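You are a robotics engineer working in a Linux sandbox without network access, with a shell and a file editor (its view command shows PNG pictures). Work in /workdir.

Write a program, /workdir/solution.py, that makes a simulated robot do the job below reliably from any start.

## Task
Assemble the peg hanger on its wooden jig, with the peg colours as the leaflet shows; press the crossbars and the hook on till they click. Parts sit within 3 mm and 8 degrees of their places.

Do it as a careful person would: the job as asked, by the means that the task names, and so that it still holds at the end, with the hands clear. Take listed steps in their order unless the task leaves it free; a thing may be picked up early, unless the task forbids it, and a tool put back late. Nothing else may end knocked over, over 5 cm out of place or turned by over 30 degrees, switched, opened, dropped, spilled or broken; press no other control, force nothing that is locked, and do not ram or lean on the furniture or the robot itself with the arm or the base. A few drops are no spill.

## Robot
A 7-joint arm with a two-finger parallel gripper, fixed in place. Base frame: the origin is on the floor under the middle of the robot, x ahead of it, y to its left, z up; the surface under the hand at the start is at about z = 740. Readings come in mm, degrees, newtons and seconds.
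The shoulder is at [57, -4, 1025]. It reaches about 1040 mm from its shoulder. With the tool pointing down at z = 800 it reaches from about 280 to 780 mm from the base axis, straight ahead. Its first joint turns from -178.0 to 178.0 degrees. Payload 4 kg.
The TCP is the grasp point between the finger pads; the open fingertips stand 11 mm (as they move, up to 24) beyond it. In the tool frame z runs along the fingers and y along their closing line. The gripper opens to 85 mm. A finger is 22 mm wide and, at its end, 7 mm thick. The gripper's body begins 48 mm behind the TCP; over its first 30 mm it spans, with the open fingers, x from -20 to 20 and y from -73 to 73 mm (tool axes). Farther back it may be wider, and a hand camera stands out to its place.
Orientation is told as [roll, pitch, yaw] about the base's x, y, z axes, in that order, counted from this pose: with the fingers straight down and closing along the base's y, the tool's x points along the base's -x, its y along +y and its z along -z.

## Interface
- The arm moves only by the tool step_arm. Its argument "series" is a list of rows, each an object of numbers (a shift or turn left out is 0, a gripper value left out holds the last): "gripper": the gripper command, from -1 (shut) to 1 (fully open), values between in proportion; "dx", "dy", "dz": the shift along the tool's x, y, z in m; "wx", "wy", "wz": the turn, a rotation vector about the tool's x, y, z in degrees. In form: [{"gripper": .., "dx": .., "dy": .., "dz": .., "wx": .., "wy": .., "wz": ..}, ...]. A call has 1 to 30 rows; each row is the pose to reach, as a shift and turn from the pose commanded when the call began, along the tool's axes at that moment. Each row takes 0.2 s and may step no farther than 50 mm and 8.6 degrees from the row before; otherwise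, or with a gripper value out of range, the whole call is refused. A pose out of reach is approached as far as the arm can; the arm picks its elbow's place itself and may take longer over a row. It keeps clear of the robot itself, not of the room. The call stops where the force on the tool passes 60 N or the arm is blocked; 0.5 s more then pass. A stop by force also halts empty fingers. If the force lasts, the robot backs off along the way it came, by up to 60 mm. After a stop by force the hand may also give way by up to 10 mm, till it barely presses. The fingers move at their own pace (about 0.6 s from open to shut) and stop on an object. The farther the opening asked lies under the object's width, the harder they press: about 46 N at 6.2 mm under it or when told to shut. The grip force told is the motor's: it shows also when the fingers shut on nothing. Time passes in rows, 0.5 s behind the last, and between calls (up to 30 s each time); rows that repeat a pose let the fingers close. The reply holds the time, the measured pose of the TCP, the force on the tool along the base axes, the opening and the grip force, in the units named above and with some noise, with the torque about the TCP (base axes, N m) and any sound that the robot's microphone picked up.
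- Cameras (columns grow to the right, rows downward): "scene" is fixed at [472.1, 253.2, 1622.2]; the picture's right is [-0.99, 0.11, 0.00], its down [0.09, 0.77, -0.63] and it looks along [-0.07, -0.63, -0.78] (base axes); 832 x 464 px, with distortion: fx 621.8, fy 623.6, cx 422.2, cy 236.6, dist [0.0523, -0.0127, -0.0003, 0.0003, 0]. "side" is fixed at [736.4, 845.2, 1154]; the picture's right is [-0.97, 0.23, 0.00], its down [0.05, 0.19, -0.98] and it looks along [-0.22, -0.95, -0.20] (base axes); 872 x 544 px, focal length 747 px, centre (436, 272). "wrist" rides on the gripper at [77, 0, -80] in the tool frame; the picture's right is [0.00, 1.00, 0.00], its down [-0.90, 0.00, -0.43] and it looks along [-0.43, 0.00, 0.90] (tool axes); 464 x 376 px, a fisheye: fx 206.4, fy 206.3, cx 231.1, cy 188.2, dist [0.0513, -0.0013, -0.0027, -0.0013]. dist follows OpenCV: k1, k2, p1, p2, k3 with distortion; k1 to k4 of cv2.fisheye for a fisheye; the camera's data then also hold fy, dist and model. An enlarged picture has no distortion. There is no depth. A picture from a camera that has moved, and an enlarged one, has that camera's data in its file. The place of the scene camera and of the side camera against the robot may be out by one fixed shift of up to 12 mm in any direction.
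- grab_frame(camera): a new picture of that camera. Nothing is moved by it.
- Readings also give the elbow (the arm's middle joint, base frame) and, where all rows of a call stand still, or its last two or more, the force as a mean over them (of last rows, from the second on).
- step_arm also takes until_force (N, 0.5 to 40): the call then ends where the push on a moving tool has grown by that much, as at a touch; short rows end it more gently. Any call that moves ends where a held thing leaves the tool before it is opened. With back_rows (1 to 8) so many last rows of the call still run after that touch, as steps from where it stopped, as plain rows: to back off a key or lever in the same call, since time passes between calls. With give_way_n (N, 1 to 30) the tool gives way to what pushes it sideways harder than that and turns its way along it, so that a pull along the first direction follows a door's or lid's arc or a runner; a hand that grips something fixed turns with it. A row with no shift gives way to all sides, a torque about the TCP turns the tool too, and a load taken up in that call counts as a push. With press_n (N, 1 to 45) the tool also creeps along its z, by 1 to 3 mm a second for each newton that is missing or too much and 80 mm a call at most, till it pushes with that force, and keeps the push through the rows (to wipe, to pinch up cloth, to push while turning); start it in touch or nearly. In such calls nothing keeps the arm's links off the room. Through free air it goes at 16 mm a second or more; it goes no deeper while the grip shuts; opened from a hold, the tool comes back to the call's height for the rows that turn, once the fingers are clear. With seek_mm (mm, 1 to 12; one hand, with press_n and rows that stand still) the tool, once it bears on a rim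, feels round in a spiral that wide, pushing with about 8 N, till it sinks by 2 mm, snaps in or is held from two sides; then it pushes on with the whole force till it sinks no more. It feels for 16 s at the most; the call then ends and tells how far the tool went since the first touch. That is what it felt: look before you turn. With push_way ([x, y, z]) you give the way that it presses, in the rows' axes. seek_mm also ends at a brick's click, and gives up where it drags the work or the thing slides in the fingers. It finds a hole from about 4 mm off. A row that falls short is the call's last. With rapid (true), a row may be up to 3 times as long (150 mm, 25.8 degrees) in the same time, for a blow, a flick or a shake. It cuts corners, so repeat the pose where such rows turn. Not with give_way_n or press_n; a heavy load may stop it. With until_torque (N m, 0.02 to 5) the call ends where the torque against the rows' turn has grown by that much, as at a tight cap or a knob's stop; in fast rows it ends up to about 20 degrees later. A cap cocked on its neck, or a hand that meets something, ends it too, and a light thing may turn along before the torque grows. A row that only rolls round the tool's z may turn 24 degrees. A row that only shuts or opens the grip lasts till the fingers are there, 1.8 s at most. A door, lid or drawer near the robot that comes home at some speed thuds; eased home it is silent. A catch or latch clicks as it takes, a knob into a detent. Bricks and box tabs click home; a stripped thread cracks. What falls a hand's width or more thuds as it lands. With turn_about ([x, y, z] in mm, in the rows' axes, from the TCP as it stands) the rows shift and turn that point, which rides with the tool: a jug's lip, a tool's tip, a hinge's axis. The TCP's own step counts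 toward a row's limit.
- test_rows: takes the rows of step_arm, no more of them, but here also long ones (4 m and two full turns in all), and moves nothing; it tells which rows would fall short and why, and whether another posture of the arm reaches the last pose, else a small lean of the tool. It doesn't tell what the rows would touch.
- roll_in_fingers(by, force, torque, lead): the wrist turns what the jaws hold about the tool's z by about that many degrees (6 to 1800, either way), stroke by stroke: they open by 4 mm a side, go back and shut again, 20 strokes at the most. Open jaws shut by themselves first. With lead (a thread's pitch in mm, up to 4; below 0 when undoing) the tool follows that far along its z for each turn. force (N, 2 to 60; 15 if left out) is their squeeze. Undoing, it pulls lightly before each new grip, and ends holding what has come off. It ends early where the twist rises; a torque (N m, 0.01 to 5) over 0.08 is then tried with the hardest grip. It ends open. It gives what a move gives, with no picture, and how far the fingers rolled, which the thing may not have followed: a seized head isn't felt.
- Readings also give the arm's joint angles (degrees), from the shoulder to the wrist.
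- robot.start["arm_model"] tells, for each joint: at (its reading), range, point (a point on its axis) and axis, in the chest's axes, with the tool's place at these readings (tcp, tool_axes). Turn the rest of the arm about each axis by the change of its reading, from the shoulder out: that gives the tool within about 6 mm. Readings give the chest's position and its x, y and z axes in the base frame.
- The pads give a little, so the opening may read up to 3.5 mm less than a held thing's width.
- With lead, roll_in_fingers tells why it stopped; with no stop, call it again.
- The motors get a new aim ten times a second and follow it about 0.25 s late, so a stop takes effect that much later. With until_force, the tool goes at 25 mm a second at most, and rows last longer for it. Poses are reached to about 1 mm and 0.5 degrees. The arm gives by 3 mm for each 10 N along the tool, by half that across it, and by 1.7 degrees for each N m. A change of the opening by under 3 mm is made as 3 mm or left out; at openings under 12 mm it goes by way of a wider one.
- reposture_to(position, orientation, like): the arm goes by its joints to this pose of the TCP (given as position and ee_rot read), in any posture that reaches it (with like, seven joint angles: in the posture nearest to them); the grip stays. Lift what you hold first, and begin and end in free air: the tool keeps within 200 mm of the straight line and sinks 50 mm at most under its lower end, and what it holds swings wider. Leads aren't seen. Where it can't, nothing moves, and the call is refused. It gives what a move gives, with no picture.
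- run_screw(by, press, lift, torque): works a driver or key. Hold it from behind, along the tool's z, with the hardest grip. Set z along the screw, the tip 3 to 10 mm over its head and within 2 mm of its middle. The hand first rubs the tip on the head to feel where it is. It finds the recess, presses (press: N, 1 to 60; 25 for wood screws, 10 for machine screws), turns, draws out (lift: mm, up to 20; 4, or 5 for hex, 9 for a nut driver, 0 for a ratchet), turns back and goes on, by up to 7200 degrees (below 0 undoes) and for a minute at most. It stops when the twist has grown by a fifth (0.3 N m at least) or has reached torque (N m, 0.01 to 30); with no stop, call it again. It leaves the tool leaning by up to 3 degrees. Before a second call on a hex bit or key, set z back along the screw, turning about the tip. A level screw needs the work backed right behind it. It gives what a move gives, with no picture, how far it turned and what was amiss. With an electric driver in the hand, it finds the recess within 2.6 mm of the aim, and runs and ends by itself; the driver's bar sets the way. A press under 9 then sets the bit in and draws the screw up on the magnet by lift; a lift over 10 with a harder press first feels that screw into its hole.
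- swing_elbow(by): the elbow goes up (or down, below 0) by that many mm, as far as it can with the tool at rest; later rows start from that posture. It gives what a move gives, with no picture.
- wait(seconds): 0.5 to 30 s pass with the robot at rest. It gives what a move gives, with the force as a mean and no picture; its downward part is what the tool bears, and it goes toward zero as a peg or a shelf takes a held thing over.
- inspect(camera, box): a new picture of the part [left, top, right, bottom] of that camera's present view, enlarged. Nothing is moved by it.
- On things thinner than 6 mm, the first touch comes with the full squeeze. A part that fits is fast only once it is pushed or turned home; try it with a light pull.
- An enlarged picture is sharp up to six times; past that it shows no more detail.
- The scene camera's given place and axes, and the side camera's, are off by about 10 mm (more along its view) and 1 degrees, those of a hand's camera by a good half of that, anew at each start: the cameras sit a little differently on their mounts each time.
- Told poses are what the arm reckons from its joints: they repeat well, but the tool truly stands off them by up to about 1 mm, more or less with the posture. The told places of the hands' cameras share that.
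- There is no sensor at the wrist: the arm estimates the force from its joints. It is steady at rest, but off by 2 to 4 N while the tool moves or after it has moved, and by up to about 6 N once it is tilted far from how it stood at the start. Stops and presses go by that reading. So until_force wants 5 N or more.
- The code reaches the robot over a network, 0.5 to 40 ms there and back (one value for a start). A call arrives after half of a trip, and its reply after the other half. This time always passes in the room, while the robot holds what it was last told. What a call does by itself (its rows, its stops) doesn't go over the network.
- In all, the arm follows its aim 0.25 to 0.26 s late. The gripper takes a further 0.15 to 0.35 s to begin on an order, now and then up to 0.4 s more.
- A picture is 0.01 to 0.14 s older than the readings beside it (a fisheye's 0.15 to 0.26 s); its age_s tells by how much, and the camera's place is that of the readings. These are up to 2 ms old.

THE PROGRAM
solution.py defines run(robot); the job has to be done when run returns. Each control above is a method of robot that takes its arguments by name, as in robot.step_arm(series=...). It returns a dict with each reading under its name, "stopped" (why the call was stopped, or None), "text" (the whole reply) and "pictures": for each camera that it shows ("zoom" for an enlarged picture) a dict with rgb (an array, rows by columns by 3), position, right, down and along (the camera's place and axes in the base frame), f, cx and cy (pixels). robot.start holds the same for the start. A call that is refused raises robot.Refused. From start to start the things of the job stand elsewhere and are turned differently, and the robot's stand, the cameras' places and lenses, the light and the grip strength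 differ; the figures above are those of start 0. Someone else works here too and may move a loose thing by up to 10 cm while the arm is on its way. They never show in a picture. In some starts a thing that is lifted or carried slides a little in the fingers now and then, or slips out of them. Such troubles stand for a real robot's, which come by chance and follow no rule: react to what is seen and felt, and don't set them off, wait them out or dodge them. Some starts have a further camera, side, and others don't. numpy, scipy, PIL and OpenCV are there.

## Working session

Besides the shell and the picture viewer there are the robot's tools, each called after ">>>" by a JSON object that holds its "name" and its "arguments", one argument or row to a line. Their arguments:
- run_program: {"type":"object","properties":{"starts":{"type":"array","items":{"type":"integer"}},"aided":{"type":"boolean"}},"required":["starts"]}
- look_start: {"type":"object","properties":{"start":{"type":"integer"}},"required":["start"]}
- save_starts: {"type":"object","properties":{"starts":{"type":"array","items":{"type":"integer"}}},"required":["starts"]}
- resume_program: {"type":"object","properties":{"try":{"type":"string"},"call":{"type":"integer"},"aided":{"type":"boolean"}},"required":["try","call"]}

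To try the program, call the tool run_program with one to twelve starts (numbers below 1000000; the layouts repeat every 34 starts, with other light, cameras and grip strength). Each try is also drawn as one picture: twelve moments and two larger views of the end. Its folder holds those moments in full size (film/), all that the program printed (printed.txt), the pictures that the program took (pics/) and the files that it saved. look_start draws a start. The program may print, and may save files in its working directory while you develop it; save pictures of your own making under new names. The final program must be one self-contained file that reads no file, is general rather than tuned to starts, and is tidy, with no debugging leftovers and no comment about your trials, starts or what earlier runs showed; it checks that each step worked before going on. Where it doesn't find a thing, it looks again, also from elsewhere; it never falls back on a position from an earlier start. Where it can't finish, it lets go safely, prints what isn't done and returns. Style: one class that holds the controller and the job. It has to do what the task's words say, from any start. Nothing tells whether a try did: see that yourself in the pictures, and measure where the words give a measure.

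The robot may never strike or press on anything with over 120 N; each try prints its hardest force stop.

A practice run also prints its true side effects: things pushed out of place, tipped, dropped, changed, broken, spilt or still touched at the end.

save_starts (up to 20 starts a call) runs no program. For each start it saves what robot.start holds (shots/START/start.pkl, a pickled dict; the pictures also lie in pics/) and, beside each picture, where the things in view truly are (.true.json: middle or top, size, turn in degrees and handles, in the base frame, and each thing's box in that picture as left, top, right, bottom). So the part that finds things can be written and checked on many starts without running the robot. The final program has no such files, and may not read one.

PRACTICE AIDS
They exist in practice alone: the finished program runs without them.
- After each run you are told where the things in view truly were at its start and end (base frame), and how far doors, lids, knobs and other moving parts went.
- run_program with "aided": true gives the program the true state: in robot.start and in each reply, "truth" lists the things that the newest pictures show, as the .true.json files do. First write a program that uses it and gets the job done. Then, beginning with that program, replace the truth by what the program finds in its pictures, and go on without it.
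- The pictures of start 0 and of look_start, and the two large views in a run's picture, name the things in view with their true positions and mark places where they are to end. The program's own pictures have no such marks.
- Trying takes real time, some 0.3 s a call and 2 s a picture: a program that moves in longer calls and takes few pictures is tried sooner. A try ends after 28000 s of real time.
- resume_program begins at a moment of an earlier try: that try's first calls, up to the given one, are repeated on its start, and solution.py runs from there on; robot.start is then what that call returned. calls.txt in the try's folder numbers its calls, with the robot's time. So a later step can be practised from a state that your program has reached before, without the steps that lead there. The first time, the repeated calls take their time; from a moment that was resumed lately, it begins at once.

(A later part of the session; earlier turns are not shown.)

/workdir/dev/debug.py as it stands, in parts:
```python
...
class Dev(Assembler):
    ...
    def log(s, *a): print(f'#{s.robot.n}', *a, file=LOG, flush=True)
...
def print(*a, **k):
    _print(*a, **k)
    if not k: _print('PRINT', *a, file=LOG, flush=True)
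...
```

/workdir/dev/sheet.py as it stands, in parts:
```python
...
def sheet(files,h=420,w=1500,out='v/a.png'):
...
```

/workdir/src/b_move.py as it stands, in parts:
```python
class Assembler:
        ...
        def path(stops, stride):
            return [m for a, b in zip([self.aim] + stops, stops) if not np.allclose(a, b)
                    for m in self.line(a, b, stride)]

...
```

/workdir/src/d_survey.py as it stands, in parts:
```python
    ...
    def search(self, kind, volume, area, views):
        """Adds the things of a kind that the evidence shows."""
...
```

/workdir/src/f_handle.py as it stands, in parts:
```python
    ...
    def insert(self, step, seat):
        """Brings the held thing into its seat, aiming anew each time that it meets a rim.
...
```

>>> {"name": "run_program", "arguments": {
  "starts": [38,42,44,55,61,36]
}}

```text
start 38: the program ran to its end; ended at 984 s after 573 calls; force stops 0; side effects: none; picture: runs/023_start38/film.png
truly, at the start (base frame, mm): hanger spine middle [802.0, -317.0, 754.0], turned 132.0 degrees; red peg middle [308.0, -590.0, 779.0], turned -135.0 degrees; red peg middle [308.0, -534.0, 779.0], turned -135.0 degrees; red peg middle [279.0, -675.0, 779.0], turned -135.0 degrees; red peg middle [279.0, -619.0, 779.0], turned -135.0 degrees; yellow peg middle [223.0, -619.0, 779.0], turned -135.0 degrees; yellow peg middle [364.0, -590.0, 779.0], turned -135.0 degrees; yellow peg middle [279.0, -562.0, 779.0], turned -135.0 degrees; yellow peg middle [308.0, -647.0, 779.0], turned -135.0 degrees; blue peg middle [336.0, -619.0, 779.0], turned -135.0 degrees; blue peg middle [251.0, -590.0, 779.0], turned -135.0 degrees; blue peg middle [336.0, -562.0, 779.0], turned -135.0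 degrees; blue peg middle [251.0, -647.0, 779.0], turned -135.0 degrees; white crossbar middle [411.0, -371.0, 744.0], turned -40.0 degrees; white crossbar middle [562.0, -308.0, 744.0], turned -134.0 degrees; white crossbar middle [609.0, -266.0, 744.0], turned -118.0 degrees
truly, at the end (base frame, mm): hanger spine middle [508.0, -491.0, 824.0], turned 56.0 degrees; red peg middle [633.0, -234.0, 749.0], turned -45.0 degrees; red peg middle [592.0, -283.0, 751.0], turned -74.0 degrees; red peg middle [608.0, -289.0, 745.0], turned 146.0 degrees; red peg middle [577.0, -447.0, 806.0], turned -124.0 degrees; yellow peg middle [223.0, -619.0, 779.0], turned -135.0 degrees; yellow peg middle [364.0, -590.0, 779.0], turned -135.0 degrees; yellow peg middle [279.0, -562.0, 779.0], turned -135.0 degrees; yellow peg middle [308.0, -647.0, 779.0], turned -135.0 degrees; blue peg middle [336.0, -619.0, 779.0], turned -135.0 degrees; blue peg middle [251.0, -590.0, 779.0], turned -135.0 degrees; blue peg middle [336.0, -562.0, 779.0], turned -135.0 degrees; blue peg middle [251.0, -647.0, 779.0], turned -135.0 degrees; white crossbar middle [508.0, -491.0, 824.0], turned -124.0 degrees; white crossbar middle [550.0, -429.0, 824.0], turned -124.0 degrees; white crossbar middle [467.0, -554.0, 824.0], turned -124.0 degrees
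the spine is not where it should be
the red peg does not go into its seat
the crossbar is not where it should be
a red peg is out of its seat
a red peg is out of its seat
the crossbar is not where it should be
the crossbar is not where it should be
the fingers met something near the red peg
Not done: red peg, red peg, red peg, red peg, yellow peg, yellow peg, yellow peg, yellow peg, blue peg, blue peg, blue peg, blue peg, hook
calls 573 cpu 114 clock 984.2

start 42: the program ran to its end; ended at 1031 s after 594 calls; force stops 0; side effects: none; picture: runs/023_start42/film.png
truly, at the start (base frame, mm): hanger spine middle [699.0, -71.0, 754.0], turned -48.0 degrees; red peg middle [308.0, -449.0, 779.0], turned -135.0 degrees; red peg middle [308.0, -392.0, 779.0], turned -135.0 degrees; red peg middle [279.0, -534.0, 779.0], turned -135.0 degrees; red peg middle [279.0, -477.0, 779.0], turned -135.0 degrees; yellow peg middle [223.0, -477.0, 779.0], turned -135.0 degrees; yellow peg middle [364.0, -449.0, 779.0], turned -135.0 degrees; yellow peg middle [279.0, -421.0, 779.0], turned -135.0 degrees; yellow peg middle [308.0, -506.0, 779.0], turned -135.0 degrees; blue peg middle [336.0, -477.0, 779.0], turned -135.0 degrees; blue peg middle [251.0, -449.0, 779.0], turned -135.0 degrees; blue peg middle [336.0, -421.0, 779.0], turned -135.0 degrees; blue peg middle [251.0, -506.0, 779.0], turned -135.0 degrees; white crossbar middle [586.0, -193.0, 744.0], turned -144.0 degrees; white crossbar middle [613.0, -122.0, 744.0], turned -143.0 degrees; white crossbar middle [684.0, -123.0, 744.0], turned -133.0 degrees
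truly, at the end (base frame, mm): hanger spine middle [506.0, -330.0, 831.0], turned -133.0 degrees; red peg middle [607.0, -323.0, 819.0], turned 46.0 degrees; red peg middle [510.0, -230.0, 805.0], turned -134.0 degrees; red peg middle [582.0, -299.0, 815.0], turned -134.0 degrees; red peg middle [535.0, -254.0, 808.0], turned -133.0 degrees; yellow peg middle [531.0, -353.0, 815.0], turned -133.0 degrees; yellow peg middle [629.0, -94.0, 773.0], turned -135.0 degrees; yellow peg middle [556.0, -377.0, 819.0], turned 47.0 degrees; yellow peg middle [484.0, -309.0, 808.0], turned -133.0 degrees; blue peg middle [336.0, -477.0, 779.0], turned -135.0 degrees; blue peg middle [251.0, -449.0, 779.0], turned -135.0 degrees; blue peg middle [336.0, -421.0, 779.0], turned -135.0 degrees; blue peg middle [251.0, -506.0, 779.0], turned -135.0 degrees; white crossbar middle [557.0, -275.0, 831.0], turned -133.0 degrees; white crossbar middle [506.0, -330.0, 831.0], turned -133.0 degrees; white crossbar middle [454.0, -385.0, 831.0], turned -133.0 degrees
the yellow peg is not home
the arm does not reach its aim
a red peg is out of its seat
a red peg is out of its seat
a yellow peg is out of its seat
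a yellow peg is out of its seat
no red peg is to be found
a red peg is out of its seat
no red peg is to be found
no red peg is to be found
no red peg is to be found
Not done: red peg, red peg, red peg, yellow peg, yellow peg, yellow peg, yellow peg, blue peg, blue peg, blue peg, blue peg, hook
calls 594 cpu 136 clock 1030.6

start 44: the program ran to its end; ended at 556 s after 326 calls; force stops 0; side effects: none; picture: runs/023_start44/film.png
truly, at the start (base frame, mm): hanger spine middle [770.0, -324.0, 754.0], turned 96.0 degrees; red peg middle [237.0, -590.0, 779.0], turned -135.0 degrees; red peg middle [237.0, -534.0, 779.0], turned -135.0 degrees; red peg middle [209.0, -675.0, 779.0], turned -135.0 degrees; red peg middle [209.0, -619.0, 779.0], turned -135.0 degrees; yellow peg middle [152.0, -619.0, 779.0], turned -135.0 degrees; yellow peg middle [294.0, -590.0, 779.0], turned -135.0 degrees; yellow peg middle [209.0, -562.0, 779.0], turned -135.0 degrees; yellow peg middle [237.0, -647.0, 779.0], turned -135.0 degrees; blue peg middle [265.0, -619.0, 779.0], turned -135.0 degrees; blue peg middle [181.0, -590.0, 779.0], turned -135.0 degrees; blue peg middle [265.0, -562.0, 779.0], turned -135.0 degrees; blue peg middle [181.0, -647.0, 779.0], turned -135.0 degrees; white crossbar middle [559.0, -357.0, 744.0], turned -124.0 degrees; white crossbar middle [607.0, -311.0, 744.0], turned -135.0 degrees; white crossbar middle [483.0, -250.0, 744.0], turned 142.0 degrees
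truly, at the end (base frame, mm): hanger spine middle [432.0, -467.0, 824.0], turned 45.0 degrees; red peg middle [302.0, -548.0, 747.0], turned 165.0 degrees; red peg middle [237.0, -534.0, 779.0], turned -135.0 degrees; red peg middle [209.0, -675.0, 779.0], turned -135.0 degrees; red peg middle [509.0, -437.0, 805.0], turned -135.0 degrees; yellow peg middle [152.0, -619.0, 779.0], turned -135.0 degrees; yellow peg middle [294.0, -590.0, 779.0], turned -135.0 degrees; yellow peg middle [209.0, -562.0, 779.0], turned -135.0 degrees; yellow peg middle [237.0, -647.0, 779.0], turned -135.0 degrees; blue peg middle [265.0, -619.0, 779.0], turned -135.0 degrees; blue peg middle [181.0, -590.0, 779.0], turned -135.0 degrees; blue peg middle [265.0, -562.0, 779.0], turned -135.0 degrees; blue peg middle [181.0, -647.0, 779.0], turned -135.0 degrees; white crossbar middle [432.0, -467.0, 824.0], turned -135.0 degrees; white crossbar middle [379.0, -520.0, 824.0], turned -135.0 degrees; white crossbar middle [485.0, -414.0, 824.0], turned 45.0 degrees
the arm was stopped on its way (stopped in row 7: the held thing left the tool; the commanded pose is now the measured one)
the fingers have missed the red peg
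the red peg is not where it should be
the red peg is not where it should be
the red peg is not where it should be
the red peg is not where it should be
Not done: red peg, red peg, red peg, yellow peg, yellow peg, yellow peg, yellow peg, blue peg, blue peg, blue peg, blue peg, hook
calls 326 cpu 53 clock 555.9

start 55: the program ran to its end; ended at 870 s after 506 calls; force stops 0; side effects: none; picture: runs/023_start55/film.png
truly, at the start (base frame, mm): hanger spine middle [824.0, -255.0, 754.0], turned -54.0 degrees; red peg middle [343.0, -555.0, 779.0], turned -135.0 degrees; red peg middle [343.0, -498.0, 779.0], turned -135.0 degrees; red peg middle [315.0, -640.0, 779.0], turned -135.0 degrees; red peg middle [315.0, -583.0, 779.0], turned -135.0 degrees; yellow peg middle [258.0, -583.0, 779.0], turned -135.0 degrees; yellow peg middle [400.0, -555.0, 779.0], turned -135.0 degrees; yellow peg middle [315.0, -527.0, 779.0], turned -135.0 degrees; yellow peg middle [343.0, -612.0, 779.0], turned -135.0 degrees; blue peg middle [371.0, -583.0, 779.0], turned -135.0 degrees; blue peg middle [287.0, -555.0, 779.0], turned -135.0 degrees; blue peg middle [371.0, -527.0, 779.0], turned -135.0 degrees; blue peg middle [287.0, -612.0, 779.0], turned -135.0 degrees; white crossbar middle [590.0, -290.0, 744.0], turned -128.0 degrees; white crossbar middle [657.0, -273.0, 744.0], turned -126.0 degrees; white crossbar middle [712.0, -231.0, 744.0], turned -137.0 degrees
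truly, at the end (base frame, mm): hanger spine middle [544.0, -453.0, 826.0], turned -124.0 degrees; red peg middle [614.0, -410.0, 811.0], turned -124.0 degrees; red peg middle [667.0, -206.0, 773.0], turned -75.0 degrees; red peg middle [636.0, -242.0, 745.0], turned 169.0 degrees; red peg middle [693.0, -287.0, 773.0], turned 135.0 degrees; yellow peg middle [258.0, -583.0, 779.0], turned -135.0 degrees; yellow peg middle [400.0, -555.0, 779.0], turned -135.0 degrees; yellow peg middle [315.0, -527.0, 779.0], turned -135.0 degrees; yellow peg middle [343.0, -612.0, 779.0], turned -135.0 degrees; blue peg middle [371.0, -583.0, 779.0], turned -135.0 degrees; blue peg middle [287.0, -555.0, 779.0], turned -135.0 degrees; blue peg middle [371.0, -527.0, 779.0], turned -135.0 degrees; blue peg middle [287.0, -612.0, 779.0], turned -135.0 degrees; white crossbar middle [586.0, -391.0, 829.0], turned -124.0 degrees; white crossbar middle [502.0, -515.0, 824.0], turned -124.0 degrees; white crossbar middle [544.0, -453.0, 826.0], turned -124.0 degrees
the spine is not where it should be
the crossbar is not where it should be
a red peg is out of its seat
a red peg is out of its seat
the red peg cannot be made out in the fingers
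the red peg cannot be made out in the fingers
the arm does not reach its aim
the crossbar is not where it should be
Not done: red peg, red peg, red peg, red peg, yellow peg, yellow peg, yellow peg, yellow peg, blue peg, blue peg, blue peg, blue peg, hook
calls 506 cpu 117 clock 869.5

start 61: the program ran to its end; ended at 858 s after 526 calls; force stops 0; side effects: none; picture: runs/023_start61/film.png
truly, at the start (base frame, mm): hanger spine middle [854.0, -280.0, 754.0], turned -39.0 degrees; red peg middle [343.0, -555.0, 779.0], turned -135.0 degrees; red peg middle [343.0, -498.0, 779.0], turned -135.0 degrees; red peg middle [315.0, -640.0, 779.0], turned -135.0 degrees; red peg middle [315.0, -583.0, 779.0], turned -135.0 degrees; yellow peg middle [258.0, -583.0, 779.0], turned -135.0 degrees; yellow peg middle [400.0, -555.0, 779.0], turned -135.0 degrees; yellow peg middle [315.0, -527.0, 779.0], turned -135.0 degrees; yellow peg middle [343.0, -612.0, 779.0], turned -135.0 degrees; blue peg middle [371.0, -583.0, 779.0], turned -135.0 degrees; blue peg middle [287.0, -555.0, 779.0], turned -135.0 degrees; blue peg middle [371.0, -527.0, 779.0], turned -135.0 degrees; blue peg middle [287.0, -612.0, 779.0], turned -135.0 degrees; white crossbar middle [614.0, -268.0, 744.0], turned 52.0 degrees; white crossbar middle [660.0, -249.0, 744.0], turned -135.0 degrees; white crossbar middle [750.0, -257.0, 744.0], turned -140.0 degrees
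truly, at the end (base frame, mm): hanger spine middle [540.0, -435.0, 828.0], turned -133.0 degrees; red peg middle [566.0, -358.0, 806.0], turned -132.0 degrees; red peg middle [666.0, -203.0, 773.0], turned -135.0 degrees; red peg middle [640.0, -426.0, 806.0], turned -134.0 degrees; red peg middle [614.0, -402.0, 806.0], turned -133.0 degrees; yellow peg middle [258.0, -583.0, 779.0], turned -135.0 degrees; yellow peg middle [400.0, -555.0, 779.0], turned -135.0 degrees; yellow peg middle [315.0, -527.0, 779.0], turned -135.0 degrees; yellow peg middle [343.0, -612.0, 779.0], turned -135.0 degrees; blue peg middle [371.0, -583.0, 779.0], turned -135.0 degrees; blue peg middle [287.0, -555.0, 779.0], turned -135.0 degrees; blue peg middle [371.0, -527.0, 779.0], turned -135.0 degrees; blue peg middle [287.0, -612.0, 779.0], turned -135.0 degrees; white crossbar middle [591.0, -380.0, 825.0], turned 47.0 degrees; white crossbar middle [540.0, -435.0, 828.0], turned -133.0 degrees; white crossbar middle [489.0, -490.0, 830.0], turned -133.0 degrees
the fingers have missed the hook
the fingers have missed the hook
the spine cannot be made out in the fingers
the red peg does not go into its seat
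the red peg does not go into its seat
the red peg does not go into its seat
Not done: red peg, yellow peg, yellow peg, yellow peg, yellow peg, blue peg, blue peg, blue peg, blue peg, hook
calls 526 cpu 74 clock 858.2

start 36: the program ran to its end; ended at 869 s after 487 calls; force stops 0; side effects: none; picture: runs/023_start36/film.png
truly, at the start (base frame, mm): hanger spine middle [653.0, -160.0, 754.0], turned -18.0 degrees; red peg middle [237.0, -590.0, 779.0], turned -135.0 degrees; red peg middle [237.0, -534.0, 779.0], turned -135.0 degrees; red peg middle [209.0, -675.0, 779.0], turned -135.0 degrees; red peg middle [209.0, -619.0, 779.0], turned -135.0 degrees; yellow peg middle [152.0, -619.0, 779.0], turned -135.0 degrees; yellow peg middle [293.0, -590.0, 779.0], turned -135.0 degrees; yellow peg middle [209.0, -562.0, 779.0], turned -135.0 degrees; yellow peg middle [237.0, -647.0, 779.0], turned -135.0 degrees; blue peg middle [265.0, -619.0, 779.0], turned -135.0 degrees; blue peg middle [180.0, -590.0, 779.0], turned -135.0 degrees; blue peg middle [265.0, -562.0, 779.0], turned -135.0 degrees; blue peg middle [180.0, -647.0, 779.0], turned -135.0 degrees; white crossbar middle [441.0, -284.0, 744.0], turned -52.0 degrees; white crossbar middle [577.0, -321.0, 744.0], turned -136.0 degrees; white crossbar middle [602.0, -257.0, 744.0], turned -123.0 degrees
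truly, at the end (base frame, mm): hanger spine middle [432.0, -467.0, 824.0], turned -135.0 degrees; red peg middle [462.0, -390.0, 805.0], turned -135.0 degrees; red peg middle [533.0, -462.0, 805.0], turned 45.0 degrees; red peg middle [436.0, -366.0, 805.0], turned -134.0 degrees; red peg middle [508.0, -437.0, 805.0], turned -135.0 degrees; yellow peg middle [384.0, -419.0, 805.0], turned -135.0 degrees; yellow peg middle [479.0, -515.0, 805.0], turned 45.0 degrees; yellow peg middle [408.0, -443.0, 805.0], turned -135.0 degrees; yellow peg middle [455.0, -490.0, 805.0], turned -135.0 degrees; blue peg middle [426.0, -568.0, 805.0], turned 45.0 degrees; blue peg middle [355.0, -496.0, 805.0], turned -135.0 degrees; blue peg middle [331.0, -472.0, 805.0], turned -135.0 degrees; blue peg middle [401.0, -543.0, 805.0], turned -135.0 degrees; white crossbar middle [379.0, -520.0, 824.0], turned -135.0 degrees; white crossbar middle [432.0, -467.0, 824.0], turned -135.0 degrees; white crossbar middle [485.0, -414.0, 824.0], turned -135.0 degrees
the hook is not where it should be
The hanger is assembled.
calls 487 cpu 50 clock 869.2
```

```bash
cd /workdir; for s in 38 42 44 55 61; do echo == $s; grep -n PRINT runs/023_start$s/log.txt | cut -c1-90 | head -5; done
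```

```text
== 38
58:PRINT the spine is not where it should be
299:PRINT the red peg does not go into its seat
381:PRINT the crossbar is not where it should be
393:PRINT a red peg is out of its seat
395:PRINT a red peg is out of its seat
== 42
285:PRINT the yellow peg is not home
380:PRINT the arm does not reach its aim
392:PRINT a red peg is out of its seat
395:PRINT a red peg is out of its seat
398:PRINT a yellow peg is out of its seat
== 44
201:PRINT the arm was stopped on its way (stopped in row 7: the held thing left the tool; 
234:PRINT the fingers have missed the red peg
262:PRINT the red peg is not where it should be
290:PRINT the red peg is not where it should be
319:PRINT the red peg is not where it should be
== 55
59:PRINT the spine is not where it should be
249:PRINT the crossbar is not where it should be
261:PRINT a red peg is out of its seat
263:PRINT a red peg is out of its seat
399:PRINT the red peg cannot be made out in the fingers
== 61
46:PRINT the fingers have missed the hook
84:PRINT the fingers have missed the hook
125:PRINT the spine cannot be made out in the fingers
393:PRINT the red peg does not go into its seat
506:PRINT the red peg does not go into its seat
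```

```bash
cd /workdir; c(){ sed -n "$2p" runs/023_start$1/log.txt | sed 's/stopped in row.*/STOP/' | cut -c1-125; }; echo 42; c 42 262,286; echo 55; c 55 205,250
```

```text
42
#227  step9 g21 [-224.7 90.5 158.9] psi -0 lean 0 err [0.3 0.3 -0.1] 0.1 F [0 -1 0] op 19.6  
#228  fit89 yellow peg v1 sup 0.83 [-224.9 90.1 6][0 -0 -0.1] d [0.1 -0.1 0] [-0 0 -0]
#229  step3  [-224.5 90.1 149.5] psi -0 lean 0 err [0.4 -0.1 0.5] 0.1 F [-1 -1 1] op 19.6  
#230  step18 uf [-224.8 90.5 88.9] psi -0 lean 0 err [0.1 0.4 -0.1] 0.1 F [0 0 0] op 19.6  
#231  step3 g0 [-224.9 90.4 89] psi -0 lean 0 err [0.1 0.3 -0] 0.1 F [-1 0 0] op 11.8  
#232  step7  [-224.9 90.9 129] psi -0 lean 0 err [0.1 0.7 -0] 0.1 F [0 -1 0] op 11.8  
#232 INSERT yellow peg
#234  step32  [-0.4 -50.7 186.7] psi 180 lean 0 err [-0.3 -0.7 -0.3] 0.3 F [-1 0 -1] op 11.8  
#235  fit90 yellow peg v1 sup 0.86 [0.5 -0.6 81.8][-0 179.2 0.9] d [1 -0.2 -1.2] [0.5 -0.8 0]
#236  step3  [-2.2 -49.9 178.7] psi 180 lean 1 err [-0.4 -0.2 -0.1] 0.4 F [0 -3 -1] op 11.8  
#237  step16 uf [-1.7 -50.1 171] psi -180 lean 1 err [0.1 -0.4 13.2] 0.4 F [0 0 2] op 11.8 STOP
#238  step3  [-1.4 -50 175.6] psi -180 lean 1 err [-0.2 -0.3 -0.4] 0.3 F [-1 -2 1] op 11.8  
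#239  fit91 yellow peg v1 sup 0.55 [2.1 0.6 83][-0 -178.6 0.3] d [0.1 -0 -0] [0.1 1.4 -0]
#239  fit120 crossbar v1 sup 0.96 [0.3 -1 80][-0 -0 -90] d [0.3 -1 0] [-0 0 -0]
#240  step3  [-1.7 -67.9 174.4] psi -180 lean 1 err [-0.7 0.7 0] 0.3 F [-3 -1 1] op 11.8  
#241  step3  [-1.3 -69 174.4] psi -180 lean 1 err [-0.3 -0.3 0] 0.3 F [-3 -1 -1] op 11.8  
#242  step8 uf [-1 -68.7 168] psi -180 lean 1 err [-0.1 -0 0.1] 0.3 F [0 -2 0] op 11.8  
#243  fit121 crossbar v1 sup 0.65 [0.4 -0.6 80.1][0 0 -90] d [0.4 -0.6 0.1] [0 -0 0]
#244  step22 uf [-1 -68.5 115.7] psi -180 lean 1 err [0 0.2 0.3] 0.2 F [-1 -1 2] op 11.8  
#244   in at [0.1 0 2.3][0.1 -0.1 0.1]
#245  step3 g20 [-1 -68.5 115.8] psi -180 lean 1 err [0 0.2 0.4] 0.3 F [-1 -1 2] op 19.6  
#246  step8  [-1.8 -67.3 186.3] psi -180 lean 1 err [0.3 0.2 0.5] 0.0 F [-2 -2 0] op 19.6  
#247  fit122 yellow peg v1 sup 0.85 [-1.1 -69.2 33.5][-1.8 -0.1 -179.9] d [-0.7 -0.2 2.5] [-0 1.2 0.1]
PRINT the yellow peg is not home
#248  step9  [-1.4 -67.5 246.2] psi -180 lean 1 err [0.4 -0.2 -0.1] 0.0 F [-1 -1 1] op 19.6  
55
#171  step7  [-265.1 50 129.3] psi -0 lean 0 err [0 0.3 0.2] 0.3 F [1 1 1] op 12.0  
#171 INSERT red peg
#172  step15  [74.5 49.4 187.6] psi -0 lean 0 err [-0.1 -0.6 -0.1] 0.3 F [1 0 3] op 12.0  
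#173  fit51 red peg v1 sup 0.88 [-0.5 0.5 84.2][0.1 -179.7 0.6] d [-0.5 0.3 0.5] [-0.5 0.1 0]
#174  step3  [74.2 50.2 180.6] psi -0 lean 1 err [0.1 0.1 -0.7] 0.3 F [1 1 2] op 12.0  
#175  step16 uf [74 50.1 171.9] psi -0 lean 1 err [-0.1 0 11.6] 0.3 F [2 0 4] op 12.0 STOP
#176  step3  [74.7 49.3 176] psi 0 lean 1 err [0.4 -0.9 -0.9] 0.3 F [2 0 0] op 12.0  
#177  fit52 red peg v1 sup 0.81 [-0.8 -0.1 83.9][-0.1 179.8 -0] d [0.1 0 0] [-0.1 -0.2 0]
#177  fit53 crossbar v1 sup 0.97 [75.6 -0.4 80][0 0 -89.9] d [0.6 -0.4 0] [0 -0 0.1]
#178  step3  [75.2 32.9 175.9] psi 0 lean 0 err [0.1 0.1 -0] 0.4 F [-2 -1 0] op 12.0  
#179  step8 uf [75.3 33.1 169.8] psi 0 lean 0 err [0.2 0.3 0.4] 0.4 F [2 0 2] op 12.0  
#180  step22 uf [75 32.6 117.6] psi 0 lean 0 err [-0.1 -0.2 0.7] 0.4 F [2 0 2] op 12.0  
#180   in at [-0.1 0.3 2.7][0.3 0 0.2]
#181  step3 g20 [75 32.5 117.8] psi 0 lean 0 err [-0.1 -0.3 0.9] 0.4 F [2 0 2] op 20.0  
#182  step8  [75.2 33.1 188] psi 0 lean 0 err [0.2 0.3 0.2] 0.0 F [3 0 0] op 20.0  
#183  fit54 red peg v1 sup 0.55 [75.6 32.8 31.6][-0.1 0.4 0.3] d [0.2 0.2 0.6] [-0.1 0.4 0.3]
#183 PICK red peg [-305 9.7 6][0 0 -0.1] site [0 0 62] w 16 side -1 tilt 10 0 0 cost 15 -> [75 -68 31][0 0 0]
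#184  step18 g25 [-305.1 21 159.2] psi 90 lean 10 err [-0.1 -1.1 -0.3] 0.4 F [1 2 0] op 24.8  
#185  fit55 red peg v1 sup 0.96 [-305 9.7 6][0 0 -0.1] d [-0.1 -0 0] [0 -0 0]
#186  step3  [-304.7 19.9 150.3] psi 90 lean 10 err [0.3 -0.4 0.7] 0.3 F [1 0 1] op 24.8  
#187  step18 uf [-304.9 10.2 90.4] psi 90 lean 10 err [0.1 0.3 -0.1] 0.3 F [0 1 2] op 24.8  
#188  step3 g0 [-304.9 10.1 90.6] psi 90 lean 10 err [0.1 0.2 0.1] 0.4 F [0 0 2] op 16.1  
#189  step7  [-305.3 9.7 130.3] psi 90 lean 10 err [-0.3 -0.2 -0.2] 0.4 F [2 0 -2] op 16.1  
#189 INSERT red peg
#190  step16  [75.2 -49.5 188.4] psi 90 lean 10 err [0.2 0.1 -0.3] 0.2 F [0 0 2] op 16.1  
#191  fit56 red peg v1 sup 0.37 [-1.7 -2.5 83.3][-125.7 124.5 -1] d [-0.6 -1.4 -1.3] [1.6 -2.6 0.6]
#192  step5  [74 -41.1 174.3] psi 90 lean 29 err [0.5 0.2 -0.2] 0.2 F [1 1 2] op 16.1  
#193  step16 uf [73.1 -41.5 161.4] psi 90 lean 29 err [-0.4 -0.3 7.9] 0.2 F [2 -1 4] op 16.1 STOP
#194  step3  [73.2 -40.5 166.5] psi 90 lean 28 err [-0.4 0.3 0.1] 0.3 F [2 -1 0] op 16.1  
#195  fit85 red peg v1 sup 0.54 [8.2 -1.9 73.4][-127.6 126.9 0.2] d [-1 -0.1 -0] [-0.2 0.2 0.1]
#195  fit114 crossbar v1 sup 0.96 [75 0.4 80][-0 -0 -89.8] d [-0 0.4 0] [-0 -0 0.2]
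#196  step5  [73.1 -54.7 162.9] psi 92 lean 47 err [-0.2 0.2 -0] 0.1 F [2 1 2] op 16.1  
#197  step8 uf [73.5 -55 156.8] psi 92 lean 47 err [0.2 -0.1 0.4] 0.1 F [2 0 4] op 16.1  
#198  fit115 crossbar v1 sup 0.00 [76.3 -0.1 80.1][-0.3 -0.3 -90] d [1.3 -0 0.1] [-0.4 0 0]
#199  step9  [73.6 -54.5 174.5] psi 92 lean 47 err [0.3 0.4 -0.4] 0.1 F [1 -1 -1] op 16.1  
#200  step10  [-0.1 189.3 331.1] psi 92 lean 46 err [-0.1 -0.7 1.1] 0.3 F [2 1 3] op 16.1  
#200 STRAIGHTEN [-71 -6 -26 125 -21 14 18]
#202  step11  [74.5 -37.4 176.2] psi 92 lean 46 err [1.4 -0.1 1.3] 0.3 F [2 1 4] op 16.1  
#203  fit116 red peg v1 sup 0.49 [13.6 -1.8 71.1][127.5 -124.3 -3.4] d [-0.7 -0 0.3] [-0.1 3 -0.1]
#204  step3  [73.8 -38 168.9] psi 91 lean 44 err [0.6 0.3 -0.3] 0.3 F [2 2 2] op 16.1  
#205  step16 uf [73.2 -40.8 151.7] psi 91 lean 45 err [-0.1 -2.4 3.5] 0.9 F [3 -3 7] op 16.1  
#206  step4  [73.2 -39.4 157.2] psi 91 lean 44 err [-0.2 -0.6 0.3] 0.3 F [2 -2 1] op 16.1  
#207  fit145 red peg v1 sup 0.74 [7.3 -1.3 63.8][-127.8 125.7 -2.3] d [-3.2 -0.3 0] [-0.4 -1.7 0]
#207  fit146 crossbar v1 sup 0.00 [75 0 80][-0 -0 -90] d [0 0 0] [0 0 0]
PRINT the crossbar is not where it should be
#208  step9  [73.5 -39.8 217.8] psi 91 lean 44 err [0.3 -0.4 0.6] 0.1 F [0 0 1] op 16.1  
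```

```bash
cd /workdir; c(){ sed -n "$2p" runs/023_start$1/log.txt | sed 's/stopped in row.*/STOP/' | cut -c1-125; }; echo 38; grep -n PICK runs/023_start38/log.txt | cut -c1-150 | head -12; awk 'NR<300 && /PICK red/{n=NR} END{print n}' runs/023_start38/log.txt; echo 61;  grep -n "PICK red" runs/023_start61/log.txt | cut -c1-150 | head -5
```

```text
38
38:#35 PICK hook [-50 -101.2 8.6][-82.9 20.3 -17.9] site [-8 0 65] w 11 side 1 tilt -4 0 0 cost 54 -> [327.9 72.1 9.5][-72.9 -72.9 66.8]
55:#50 PICK spine [318.3 -106.5 -0][0 -0 87.3] site [25 0 5] w 16 side 1 tilt 20 0 0 cost 13 -> [0 0 70][0 0 0]
89:#71 PICK spine [305.9 -170.5 -0][-0 0 87.3] site [25 0 5] w 16 side 1 tilt 32 0 0 cost 19 -> [0 0 70][0 0 0]
108:#88 PICK crossbar [154.4 69.8 0][-0 0 91.2] site [0 0 4] w 19 side 1 tilt 0 0 0 cost 6 -> [75 0 80][0 0 90]
132:#109 PICK crossbar [3.4 132 -0][-0 -0 -175.4] site [0 0 4] w 19 side 1 tilt 0 0 0 cost 0 -> [0 0 80][0 0 90]
156:#130 PICK crossbar [217.9 66.5 0][-0 -0 -73] site [0 0 4] w 19 side -1 tilt 0 0 0 cost 0 -> [-75 0 80][-0 -0 -90]
179:#150 PICK red peg [-264.6 50 6][0 0 0] site [0 0 62] w 12 side 1 tilt 0 0 0 cost 0 -> [75 -33 31][0 0 0]
201:#168 PICK red peg [-224.6 50 6][0 0 0] site [0 0 62] w 12 side 1 tilt 0 0 0 cost 0 -> [75 33 31][0 0 0]
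223:#186 PICK red peg [-184.6 90 6][0 0 0] site [0 0 62] w 16 side -1 tilt 4 0 0 cost 15 -> [75 -68 31][0 0 0]
331:#284 PICK red peg [193.4 66.8 0][-0 0 0.9] site [0 0 62] w 16 side -1 tilt 4 0 0 cost 15 -> [75 -68 31][0 0 0]
521:#394 PICK red peg [51.3 24.3 32.3][-0.4 2.7 12.7] site [0 0 62] w 12 side 1 tilt 0 0 0 cost 24 -> [232 72 0][0 0 0]
537:#408 PICK red peg [232.2 71.9 0][-0 -0 -0.1] site [0 0 62] w 12 side 1 tilt 0 0 0 cost 0 -> [75 -33 31][0 0 0]
223
61
251:#197 PICK red peg [-265 49.3 6][0 0 0.1] site [0 0 62] w 12 side 1 tilt 0 0 0 cost 1 -> [75 -33 31][0 0 0]
273:#215 PICK red peg [-225 49.4 6][0 0 0.1] site [0 0 62] w 12 side 1 tilt 0 0 0 cost 0 -> [75 33 31][0 0 0]
295:#233 PICK red peg [-304.9 9.2 6][0 0 0.1] site [0 0 62] w 16 side -1 tilt 10 0 0 cost 15 -> [75 -68 31][0 0 0]
318:#252 PICK red peg [-185.1 89.5 6][0 0 0.1] site [0 0 62] w 12 side 1 tilt 0 0 0 cost 3 -> [75 68 31][0 0 0]
426:#349 PICK red peg [252.4 72.3 0][0 -0 2.3] site [0 0 62] w 12 side 1 tilt 0 0 0 cost 3 -> [75 68 31][0 0 0]
```

```bash
cd /workdir; c(){ sed -n "$2p" runs/023_start$1/log.txt | sed 's/stopped in row.*/STOP/' | cut -c1-125; }; echo 38; c 38 230,254; echo 61; c 61 302,342
```

```text
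38
#192 INSERT red peg
#193  step14  [75.1 -49.4 188.7] psi 90 lean 4 err [0.1 -0.1 0.7] 0.1 F [0 -1 0] op 16.0  
#194  fit55 red peg v1 sup 0.52 [-2.8 -0.2 82.5][-125.1 124.9 -4.6] d [-0.9 -0.2 -1.5] [0.2 -4.3 0.1]
#195  step3  [74.8 -48.9 180.8] psi 90 lean 1 err [0.1 0.6 0.7] 0.2 F [0 0 0] op 16.0  
#196  step17 uf [74.8 -48.9 172.3] psi 90 lean 1 err [0.1 0.6 13.2] 0.2 F [0 -1 0] op 16.0 STOP
#197  step3  [74.6 -50.3 176.8] psi 90 lean 1 err [-0.1 -0.3 -0.5] 0.3 F [2 -1 0] op 16.0  
#198  fit84 red peg v1 sup 0.50 [-0.8 -0.2 84.3][-127.3 126.8 -0.4] d [-0.4 -0 -0] [0.2 -0.1 -0.1]
#198  fit113 crossbar v1 sup 0.46 [74.8 -0.2 80][-0 0 90] d [-0.2 -0.2 0] [-0 0 0]
#199  step4  [73 -64 172.9] psi 90 lean 9 err [-0.7 -0.4 0.1] 0.2 F [2 0 -1] op 16.0  
#200  step8 uf [73.8 -63.8 166.3] psi 90 lean 9 err [0.2 -0.2 0] 0.2 F [1 1 2] op 16.0  
#201  fit114 crossbar v1 sup 0.36 [75.5 0.9 83.2][7.8 -7.8 89.7] d [0.5 0.2 3.2] [10 0 -0.1]
#202  step9  [73.6 -63.5 184.7] psi 90 lean 9 err [-0.1 0.1 -0.1] 0.2 F [0 1 -2] op 16.0  
#203  step6  [73.8 -45.6 184.8] psi 90 lean 9 err [-0.2 -0.2 0] 0.2 F [2 0 2] op 16.0  
#204  fit115 red peg v1 sup 0.74 [8 -1.2 81.9][125.5 -125.3 -4.4] d [1.2 -0 1.2] [0.2 4 -0.1]
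#205  step3  [73.9 -48.2 179.5] psi 90 lean 5 err [-0.2 -0.6 0.2] 0.4 F [0 0 1] op 16.0  
#206  step17 uf [73.8 -47.5 172.1] psi 90 lean 5 err [-0.3 0.1 13.8] 0.4 F [2 -1 1] op 16.0 STOP
#207  step3  [74.7 -49 176] psi 90 lean 5 err [0.6 -0.7 -1.1] 0.3 F [1 0 -1] op 16.0  
#208  fit116 red peg v1 sup 0.54 [-1.3 -0.4 84.1][-126 126.1 -2.3] d [-1.6 0.3 -0] [0.5 -2.2 -0]
#208  fit145 crossbar v1 sup 0.46 [75.1 -0.2 80][-0 0 90] d [0.1 -0.2 0] [-0 0 0]
#209  step3  [75.4 -65.9 176.7] psi 90 lean 8 err [0.3 -0.5 0.7] 0.4 F [1 2 0] op 16.0  
#210  step3  [75.4 -65.8 176.4] psi 90 lean 8 err [0.3 -0.4 0.4] 0.4 F [1 2 0] op 16.0  
#211  step3  [75.3 -65.7 176.7] psi 90 lean 9 err [0.2 -0.3 0.7] 0.3 F [0 1 0] op 16.0  
#212  step8 uf [74.7 -65.8 170.8] psi 90 lean 9 err [-0.4 -0.4 1.3] 0.5 F [1 0 3] op 16.0  
#213  fit146 crossbar v1 sup 0.60 [74.8 0.5 82][2.5 -2.5 89.9] d [-0.2 0.3 2] [3.1 -0 -0.1]
#214  step9  [75 -64.8 187.4] psi 90 lean 9 err [-0.2 0.6 -0.6] 0.4 F [0 1 -1] op 16.0  
61
#239 INSERT red peg
#240  step16  [75.6 -49.1 189.4] psi 90 lean 10 err [0.6 1.2 0.3] 0.2 F [1 2 1] op 16.0  
#241  fit110 red peg v1 sup 0.50 [-3.2 -0.3 83.6][-125.2 124.9 -2.5] d [-1.1 0.2 -1.4] [1.2 -3.5 0.2]
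#242  step3  [76.2 -49 181.1] psi 91 lean 14 err [-0.1 -0.5 -0] 0.2 F [0 2 1] op 16.0  
#243  step16 uf [76.4 -48.7 173.4] psi 91 lean 14 err [0.1 -0.3 13.3] 0.3 F [0 2 3] op 16.0 STOP
#244  step3  [76 -48.5 177.8] psi 91 lean 14 err [-0.3 0.3 -0.6] 0.3 F [1 2 1] op 16.0  
#245  fit139 red peg v1 sup 0.69 [1.1 2.6 85.4][127.2 -126 1.2] d [-0.3 0.3 -0] [-1 -0.1 0]
#245  fit140 crossbar v1 sup 0.92 [75.5 0.1 80][-0 -0 -89.9] d [0.5 0.1 0] [-0 0 0.1]
#246  step3  [76 -67.1 177.2] psi 91 lean 14 err [-0.4 -0.1 -0.2] 0.5 F [0 2 1] op 16.0  
#247  step8 uf [76.3 -67.3 171.7] psi 90 lean 14 err [-0.1 -0.3 0.8] 0.3 F [1 2 4] op 16.0  
#248  fit141 crossbar v1 sup 0.63 [75.6 0.2 80.7][0.5 0.5 -89.9] d [0.6 0.2 0.7] [0.6 0 0.1]
#249  step22 uf [76.4 -67.6 118.1] psi 90 lean 14 err [-0 -0.6 -0.3] 0.3 F [1 0 1] op 16.0  
#249   in at [-0.1 -0.6 1.7][0 0.1 -0.3]
#250  step3 g24 [76.4 -67.6 118.2] psi 90 lean 14 err [-0 -0.6 -0.2] 0.3 F [1 1 1] op 23.9  
#251  step7  [77.2 -50.9 186.4] psi 90 lean 14 err [0.2 -0 0.2] 0.0 F [1 2 0] op 23.9  
#252  fit142 red peg v1 sup 0.71 [75.6 -67.9 30.9][0.5 0.2 1.2] d [0.1 -0.2 -0.1] [0.5 0.2 1.1]
#252 PICK red peg [-185.1 89.5 6][0 0 0.1] site [0 0 62] w 12 side 1 tilt 0 0 0 cost 3 -> [75 68 31][0 0 0]
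#253  step18 g21 [-184.8 90.4 159.6] psi -0 lean 0 err [0.3 0.9 0.5] 0.2 F [1 1 0] op 20.9  
#254  fit143 red peg v1 sup 0.95 [-185.1 89.4 6][0 0 0] d [0 -0.2 0] [-0 0 -0.1]
#255  step3  [-184.7 89.7 149.4] psi -0 lean 0 err [0.4 0.4 0.3] 0.2 F [0 2 1] op 20.9  
#256  step18 uf [-184.4 89.1 89.2] psi -0 lean 0 err [0.6 -0.3 0.1] 0.2 F [1 1 2] op 20.9  
#257  step3 g0 [-184.4 89.1 89.4] psi -0 lean 0 err [0.6 -0.3 0.3] 0.2 F [1 1 3] op 12.1  
#258  step7  [-184.6 88.9 128.8] psi -0 lean 0 err [0.5 -0.4 -0.3] 0.2 F [0 1 0] op 12.1  
#258 INSERT red peg
#259  step13  [75.9 49.7 188] psi -0 lean 0 err [0.3 -0.3 0.6] 0.1 F [0 2 1] op 12.1  
#260  fit144 red peg v1 sup 0.65 [0.7 0.4 83.4][0.2 -179.9 0.2] d [-0 0.3 0] [-0 0.1 0.1]
#261  step3  [75.5 50 179.9] psi -0 lean 0 err [-0 0.3 -0.5] 0.2 F [1 2 2] op 12.1  
#262  step16 uf [75.8 49.8 171.9] psi -0 lean 0 err [0.2 0 12.5] 0.2 F [1 1 2] op 12.1 STOP
#263  step3  [75.3 49.4 176.3] psi 0 lean 0 err [-0 -0.4 -0.6] 0.5 F [1 2 0] op 12.1  
#264  fit145 red peg v1 sup 0.67 [-0.4 -0 83.9][-0.3 179.6 0.2] d [-0.3 0 -0] [-0.1 -0.2 0.1]
#264  fit146 crossbar v1 sup 0.95 [74 -0.7 80][-0 -0 -88] d [-1 -0.7 -0] [-0 -0 2]
#265  step3  [71.5 67.3 175.2] psi 2 lean 0 err [-0.3 0.1 -0.7] 0.2 F [1 1 1] op 12.1  
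#266  step8 uf [71.5 67.4 169.5] psi 2 lean 0 err [-0.3 0.3 0.1] 0.2 F [1 2 2] op 12.1  
#267  fit147 crossbar v1 sup 0.59 [74.7 -0.6 78.9][-3.5 -3.5 -89.9] d [-0.3 -0.3 -1.1] [-4.4 0 0]
#268  step9  [71.6 67.2 188.1] psi 2 lean 0 err [-0.2 0.1 0.2] 0.2 F [1 1 0] op 12.1  
#269  step6  [75.5 49.9 188] psi 1 lean 0 err [0.3 0.1 0.1] 0.4 F [2 1 1] op 12.1  
#270  fit148 red peg v1 sup 0.67 [0.7 0.3 83.3][0.3 -180 0.2] d [0.6 -0.1 -0.6] [0 0.2 0]
#271  step3  [75.4 50 180.4] psi 0 lean 0 err [-0.2 0.1 0.1] 0.2 F [1 2 1] op 12.1  
#272  step17 uf [75.6 50.1 171.9] psi -0 lean 0 err [-0.1 0.2 12.6] 0.3 F [1 2 2] op 12.1 STOP
#273  step3  [75 50 176] psi 1 lean 0 err [-0.4 0.1 -0.9] 0.5 F [2 2 -1] op 12.1  
#274  fit149 red peg v1 sup 0.66 [-0 -0.3 83.9][-1.2 179.9 0.6] d [-0.2 0 0] [0.1 0.2 0.6]
```

```bash
cd /workdir; python - <<'EOF'
import sys; sys.path.insert(0,'dev'); from sheet import sheet
sheet([f'runs/023_start{s}/fit{n}.jpg' for s,n in ((38,55),(38,84),(55,56),(61,110),(42,90),(42,91))],480)
EOF
```

```text
(no output)
```

View /workdir/v/a.png

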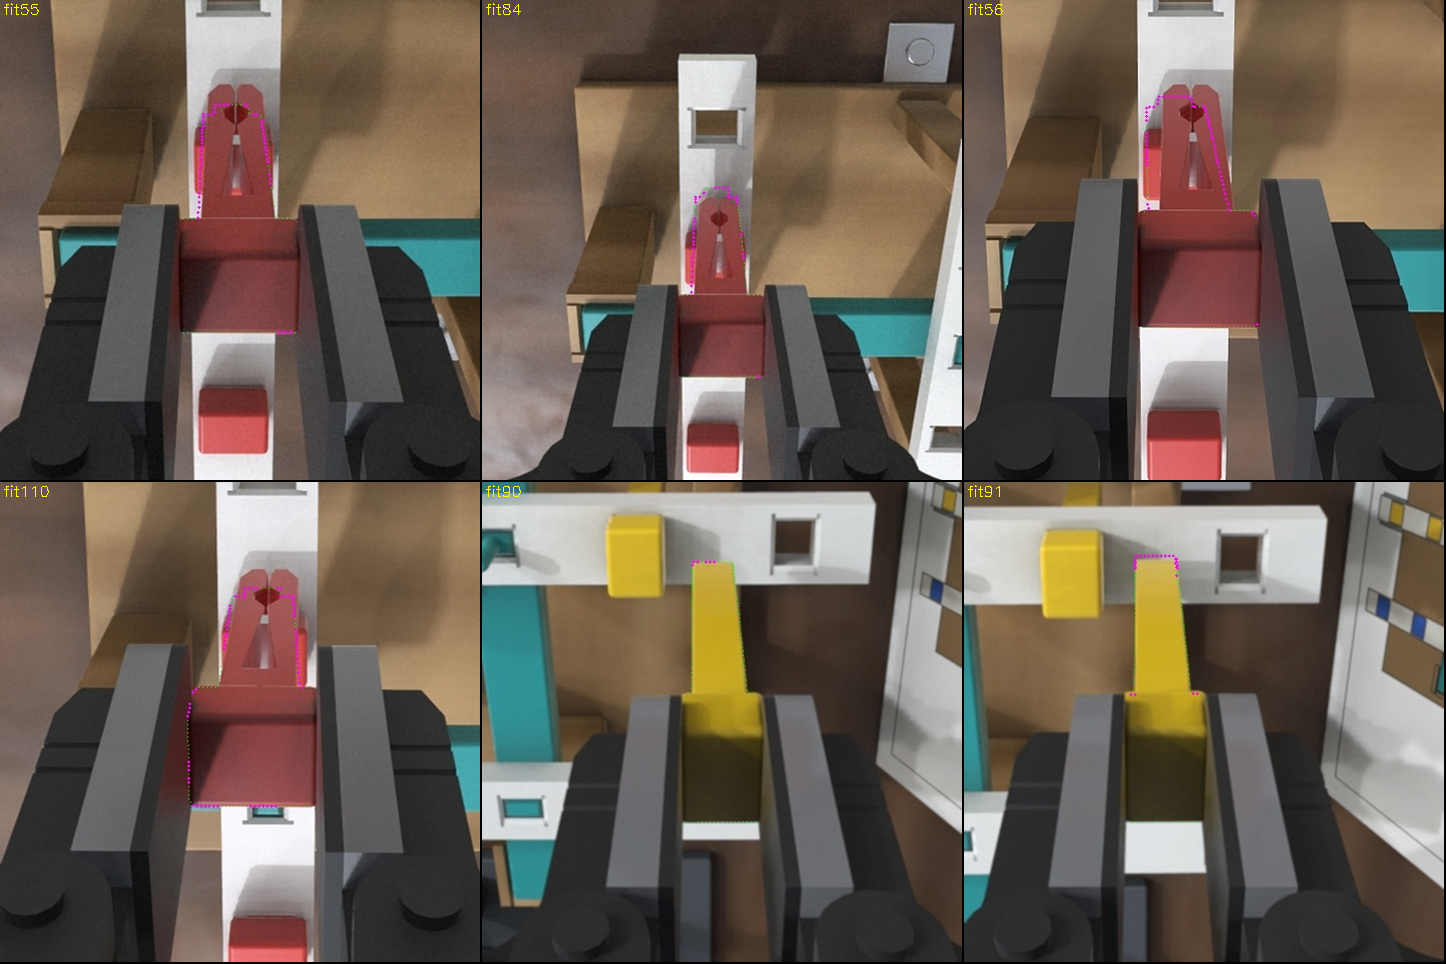

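```bash
cd /workdir; cat > dev/gauges.py <<'EOF'
import sys,glob,re
for r in sorted(sum((glob.glob(f'runs/{a}*') for a in sys.argv[1:]),[])):
    L=open(r+'/log.txt').read().split('\n'); out=[]
    for k,l in enumerate(L):
        if 'INSERT' in l and 'peg' in l:
            for x in L[k+1:k+9]:
                if 'left the tool' in x: out.append('LEFT'); break
                m=re.search(r'uf \[\S+ +\S+ +(\S+)\] psi (\S+) lean (\S+)',x)
                if m: out.append(m[1]+('' if int(m[3])<2 else f'(l{m[3]})')); break
    print(r[5:],*out)
EOF
python dev/gauges.py 019 021 023; c(){ sed -n "$2p" runs/023_start$1/log.txt | sed 's/stopped in row.*/STOP/' | cut -c1-125; }; c 44 191,202; c 44 226,235; c 44 256,262
```

```text
019_start0 170.8 171 173.5 171 171.4 LEFT 170.9 170.7
021_start36 171.2 170.6 171.3 LEFT
021_start38
021_start42 171.7 171.4 171 170.8 171.4 171.2 171.2 171.1 171.3 171.2 171.4 170.9
021_start44
021_start55 171
021_start61
023_start36 173.3 171.1 171.8 170.4 171.1 171.1 170.9 171.3 171.2 171.4 171 171.2
023_start38 171.2 171.2 172.3 172.2(l5) 171.2 172.3(l10)
023_start42 170.8 171.1 170.8 171.2 171.1 171.3 171 171
023_start44 171 LEFT
023_start55 171.4 171.9 161.4(l29) 181.9 173.3(l5)
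023_start61 171.1 171 173.4(l14) 171.9 171.7 171.5
#174  fit41 red peg v1 sup 0.54 [75.1 -33.9 31.6][-0.2 0.6 0.1] d [0.4 -0.4 0.6] [-0.2 0.6 0.1]
#174 PICK red peg [-224.8 50 6][0.1 -0 0] site [0 0 62] w 12 side 1 tilt 0 0 0 cost 0 -> [75 33 31][0 0 0]
#175  step11 g21 [-224.9 50.6 159.1] psi 0 lean 0 err [-0.1 0.6 0] 0.2 F [0 -1 0] op 19.6  
#176  fit42 red peg v1 sup 0.93 [-225.1 50 6][0 -0 0.1] d [-0.3 -0 0] [-0 0 0.1]
#177  step3  [-224.9 50.4 148.8] psi 0 lean 0 err [0.2 0.5 -0.3] 0.2 F [0 -2 3] op 19.6  
#178  step17 uf [-225.3 50.1 88.5] psi 0 lean 0 err [-0.2 0.1 -0.6] 0.3 F [-1 -1 4] op 19.6  
#179  step3 g0 [-225.3 50.1 88.6] psi 0 lean 0 err [-0.2 0.1 -0.5] 0.3 F [-1 -1 4] op 12.0  
#180  step7  [-224.9 49.9 128.9] psi 0 lean 0 err [0.2 -0.1 -0.2] 0.3 F [0 0 1] op 12.0  
#180 INSERT red peg
#181  step14  [-55.6 49.4 196.6] psi 0 lean 0 err [-130.4 -0.6 10] 0.2 F [-1 -1 3] op 0.0 STOP
PRINT the arm was stopped on its way (STOP
#182  step9  [-55.6 49.4 256.9] psi 0 lean 0 err [-0 -0 0.3] 0.1 F [-2 -1 1] op 0.0  
#206 PICK red peg [-135 10.6 10.6][-95.1 59.9 83] site [0 0 33] w 66 side -1 tilt 0 30 0 cost 88 -> [219 52 5][0 87 0]
#207  step20 g85 [-149.7 39.9 89.2] psi 176 lean 0 err [-0.3 -0.1 -0.8] 0.2 F [0 0 3] op 85.2  
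#208  fit50 red peg v1 sup 0.57 [-136.6 13.2 10.3][-99.8 61.1 82.1] d [-2.5 1.7 -2.4] [-3.6 -1.1 2]
#209  step3  [-151.7 41.6 78.1] psi 178 lean 0 err [0.2 -0.1 0.5] 0.2 F [0 -2 3] op 85.2  
#210  step23 uf [-151.6 41.2 10.9] psi 178 lean 0 err [0.3 -0.4 2.3] 0.0 F [1 -2 6] op 85.2  
#211  step3  [-151.7 41.7 18.5] psi 178 lean 0 err [0.2 0.1 0.6] 0.1 F [2 -2 1] op 85.2  
#212  step3 g0 [-153.4 42.8 22.9] psi 175 lean 0 err [-1.6 1.1 4.8] 3.5 F [-2 4 8] op 39.6  
#213  step3 g85 [-152.1 41.7 18.2] psi 178 lean 0 err [-0.3 0 0.1] 0.2 F [-2 -1 2] op 85.2  
PRINT the fingers have missed the red peg
#214  step9  [-151.4 41.6 78.1] psi 178 lean 0 err [0.7 -0.1 -0.1] 0.0 F [-3 0 0] op 85.2  
#239  fit57 red peg v9 sup 0.52 [-130.9 5.3 10][-69.8 -65.1 -15.4] d [1.7 -0.4 -2.9] [-1.3 -10.7 -1.9]
#239   found hook [-340.7 -1.7 10][-39.3 103.2 -102.7]
#239   found red peg [-131.5 5 10.3][-97.3 55.4 88.1]
#239 PICK red peg [-131.5 5 10.3][-97.3 55.4 88.1] site [0 0 12] w 8 side 1 tilt 4 -30 4 cost 73 -> [219 52 5][0 87 0]
#240  step17 g29 [-147 12.4 101.4] psi 151 lean 6 err [-0.5 -0.2 0.3] 0.2 F [0 -2 2] op 28.9  
#241  fit58 red peg v1 sup 0.18 [-133.3 2.7 12.8][-97.4 65.2 84.7] d [0.4 -1.6 -0.3] [-6.5 1.3 -4.6]
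PRINT the red peg is not where it should be
```

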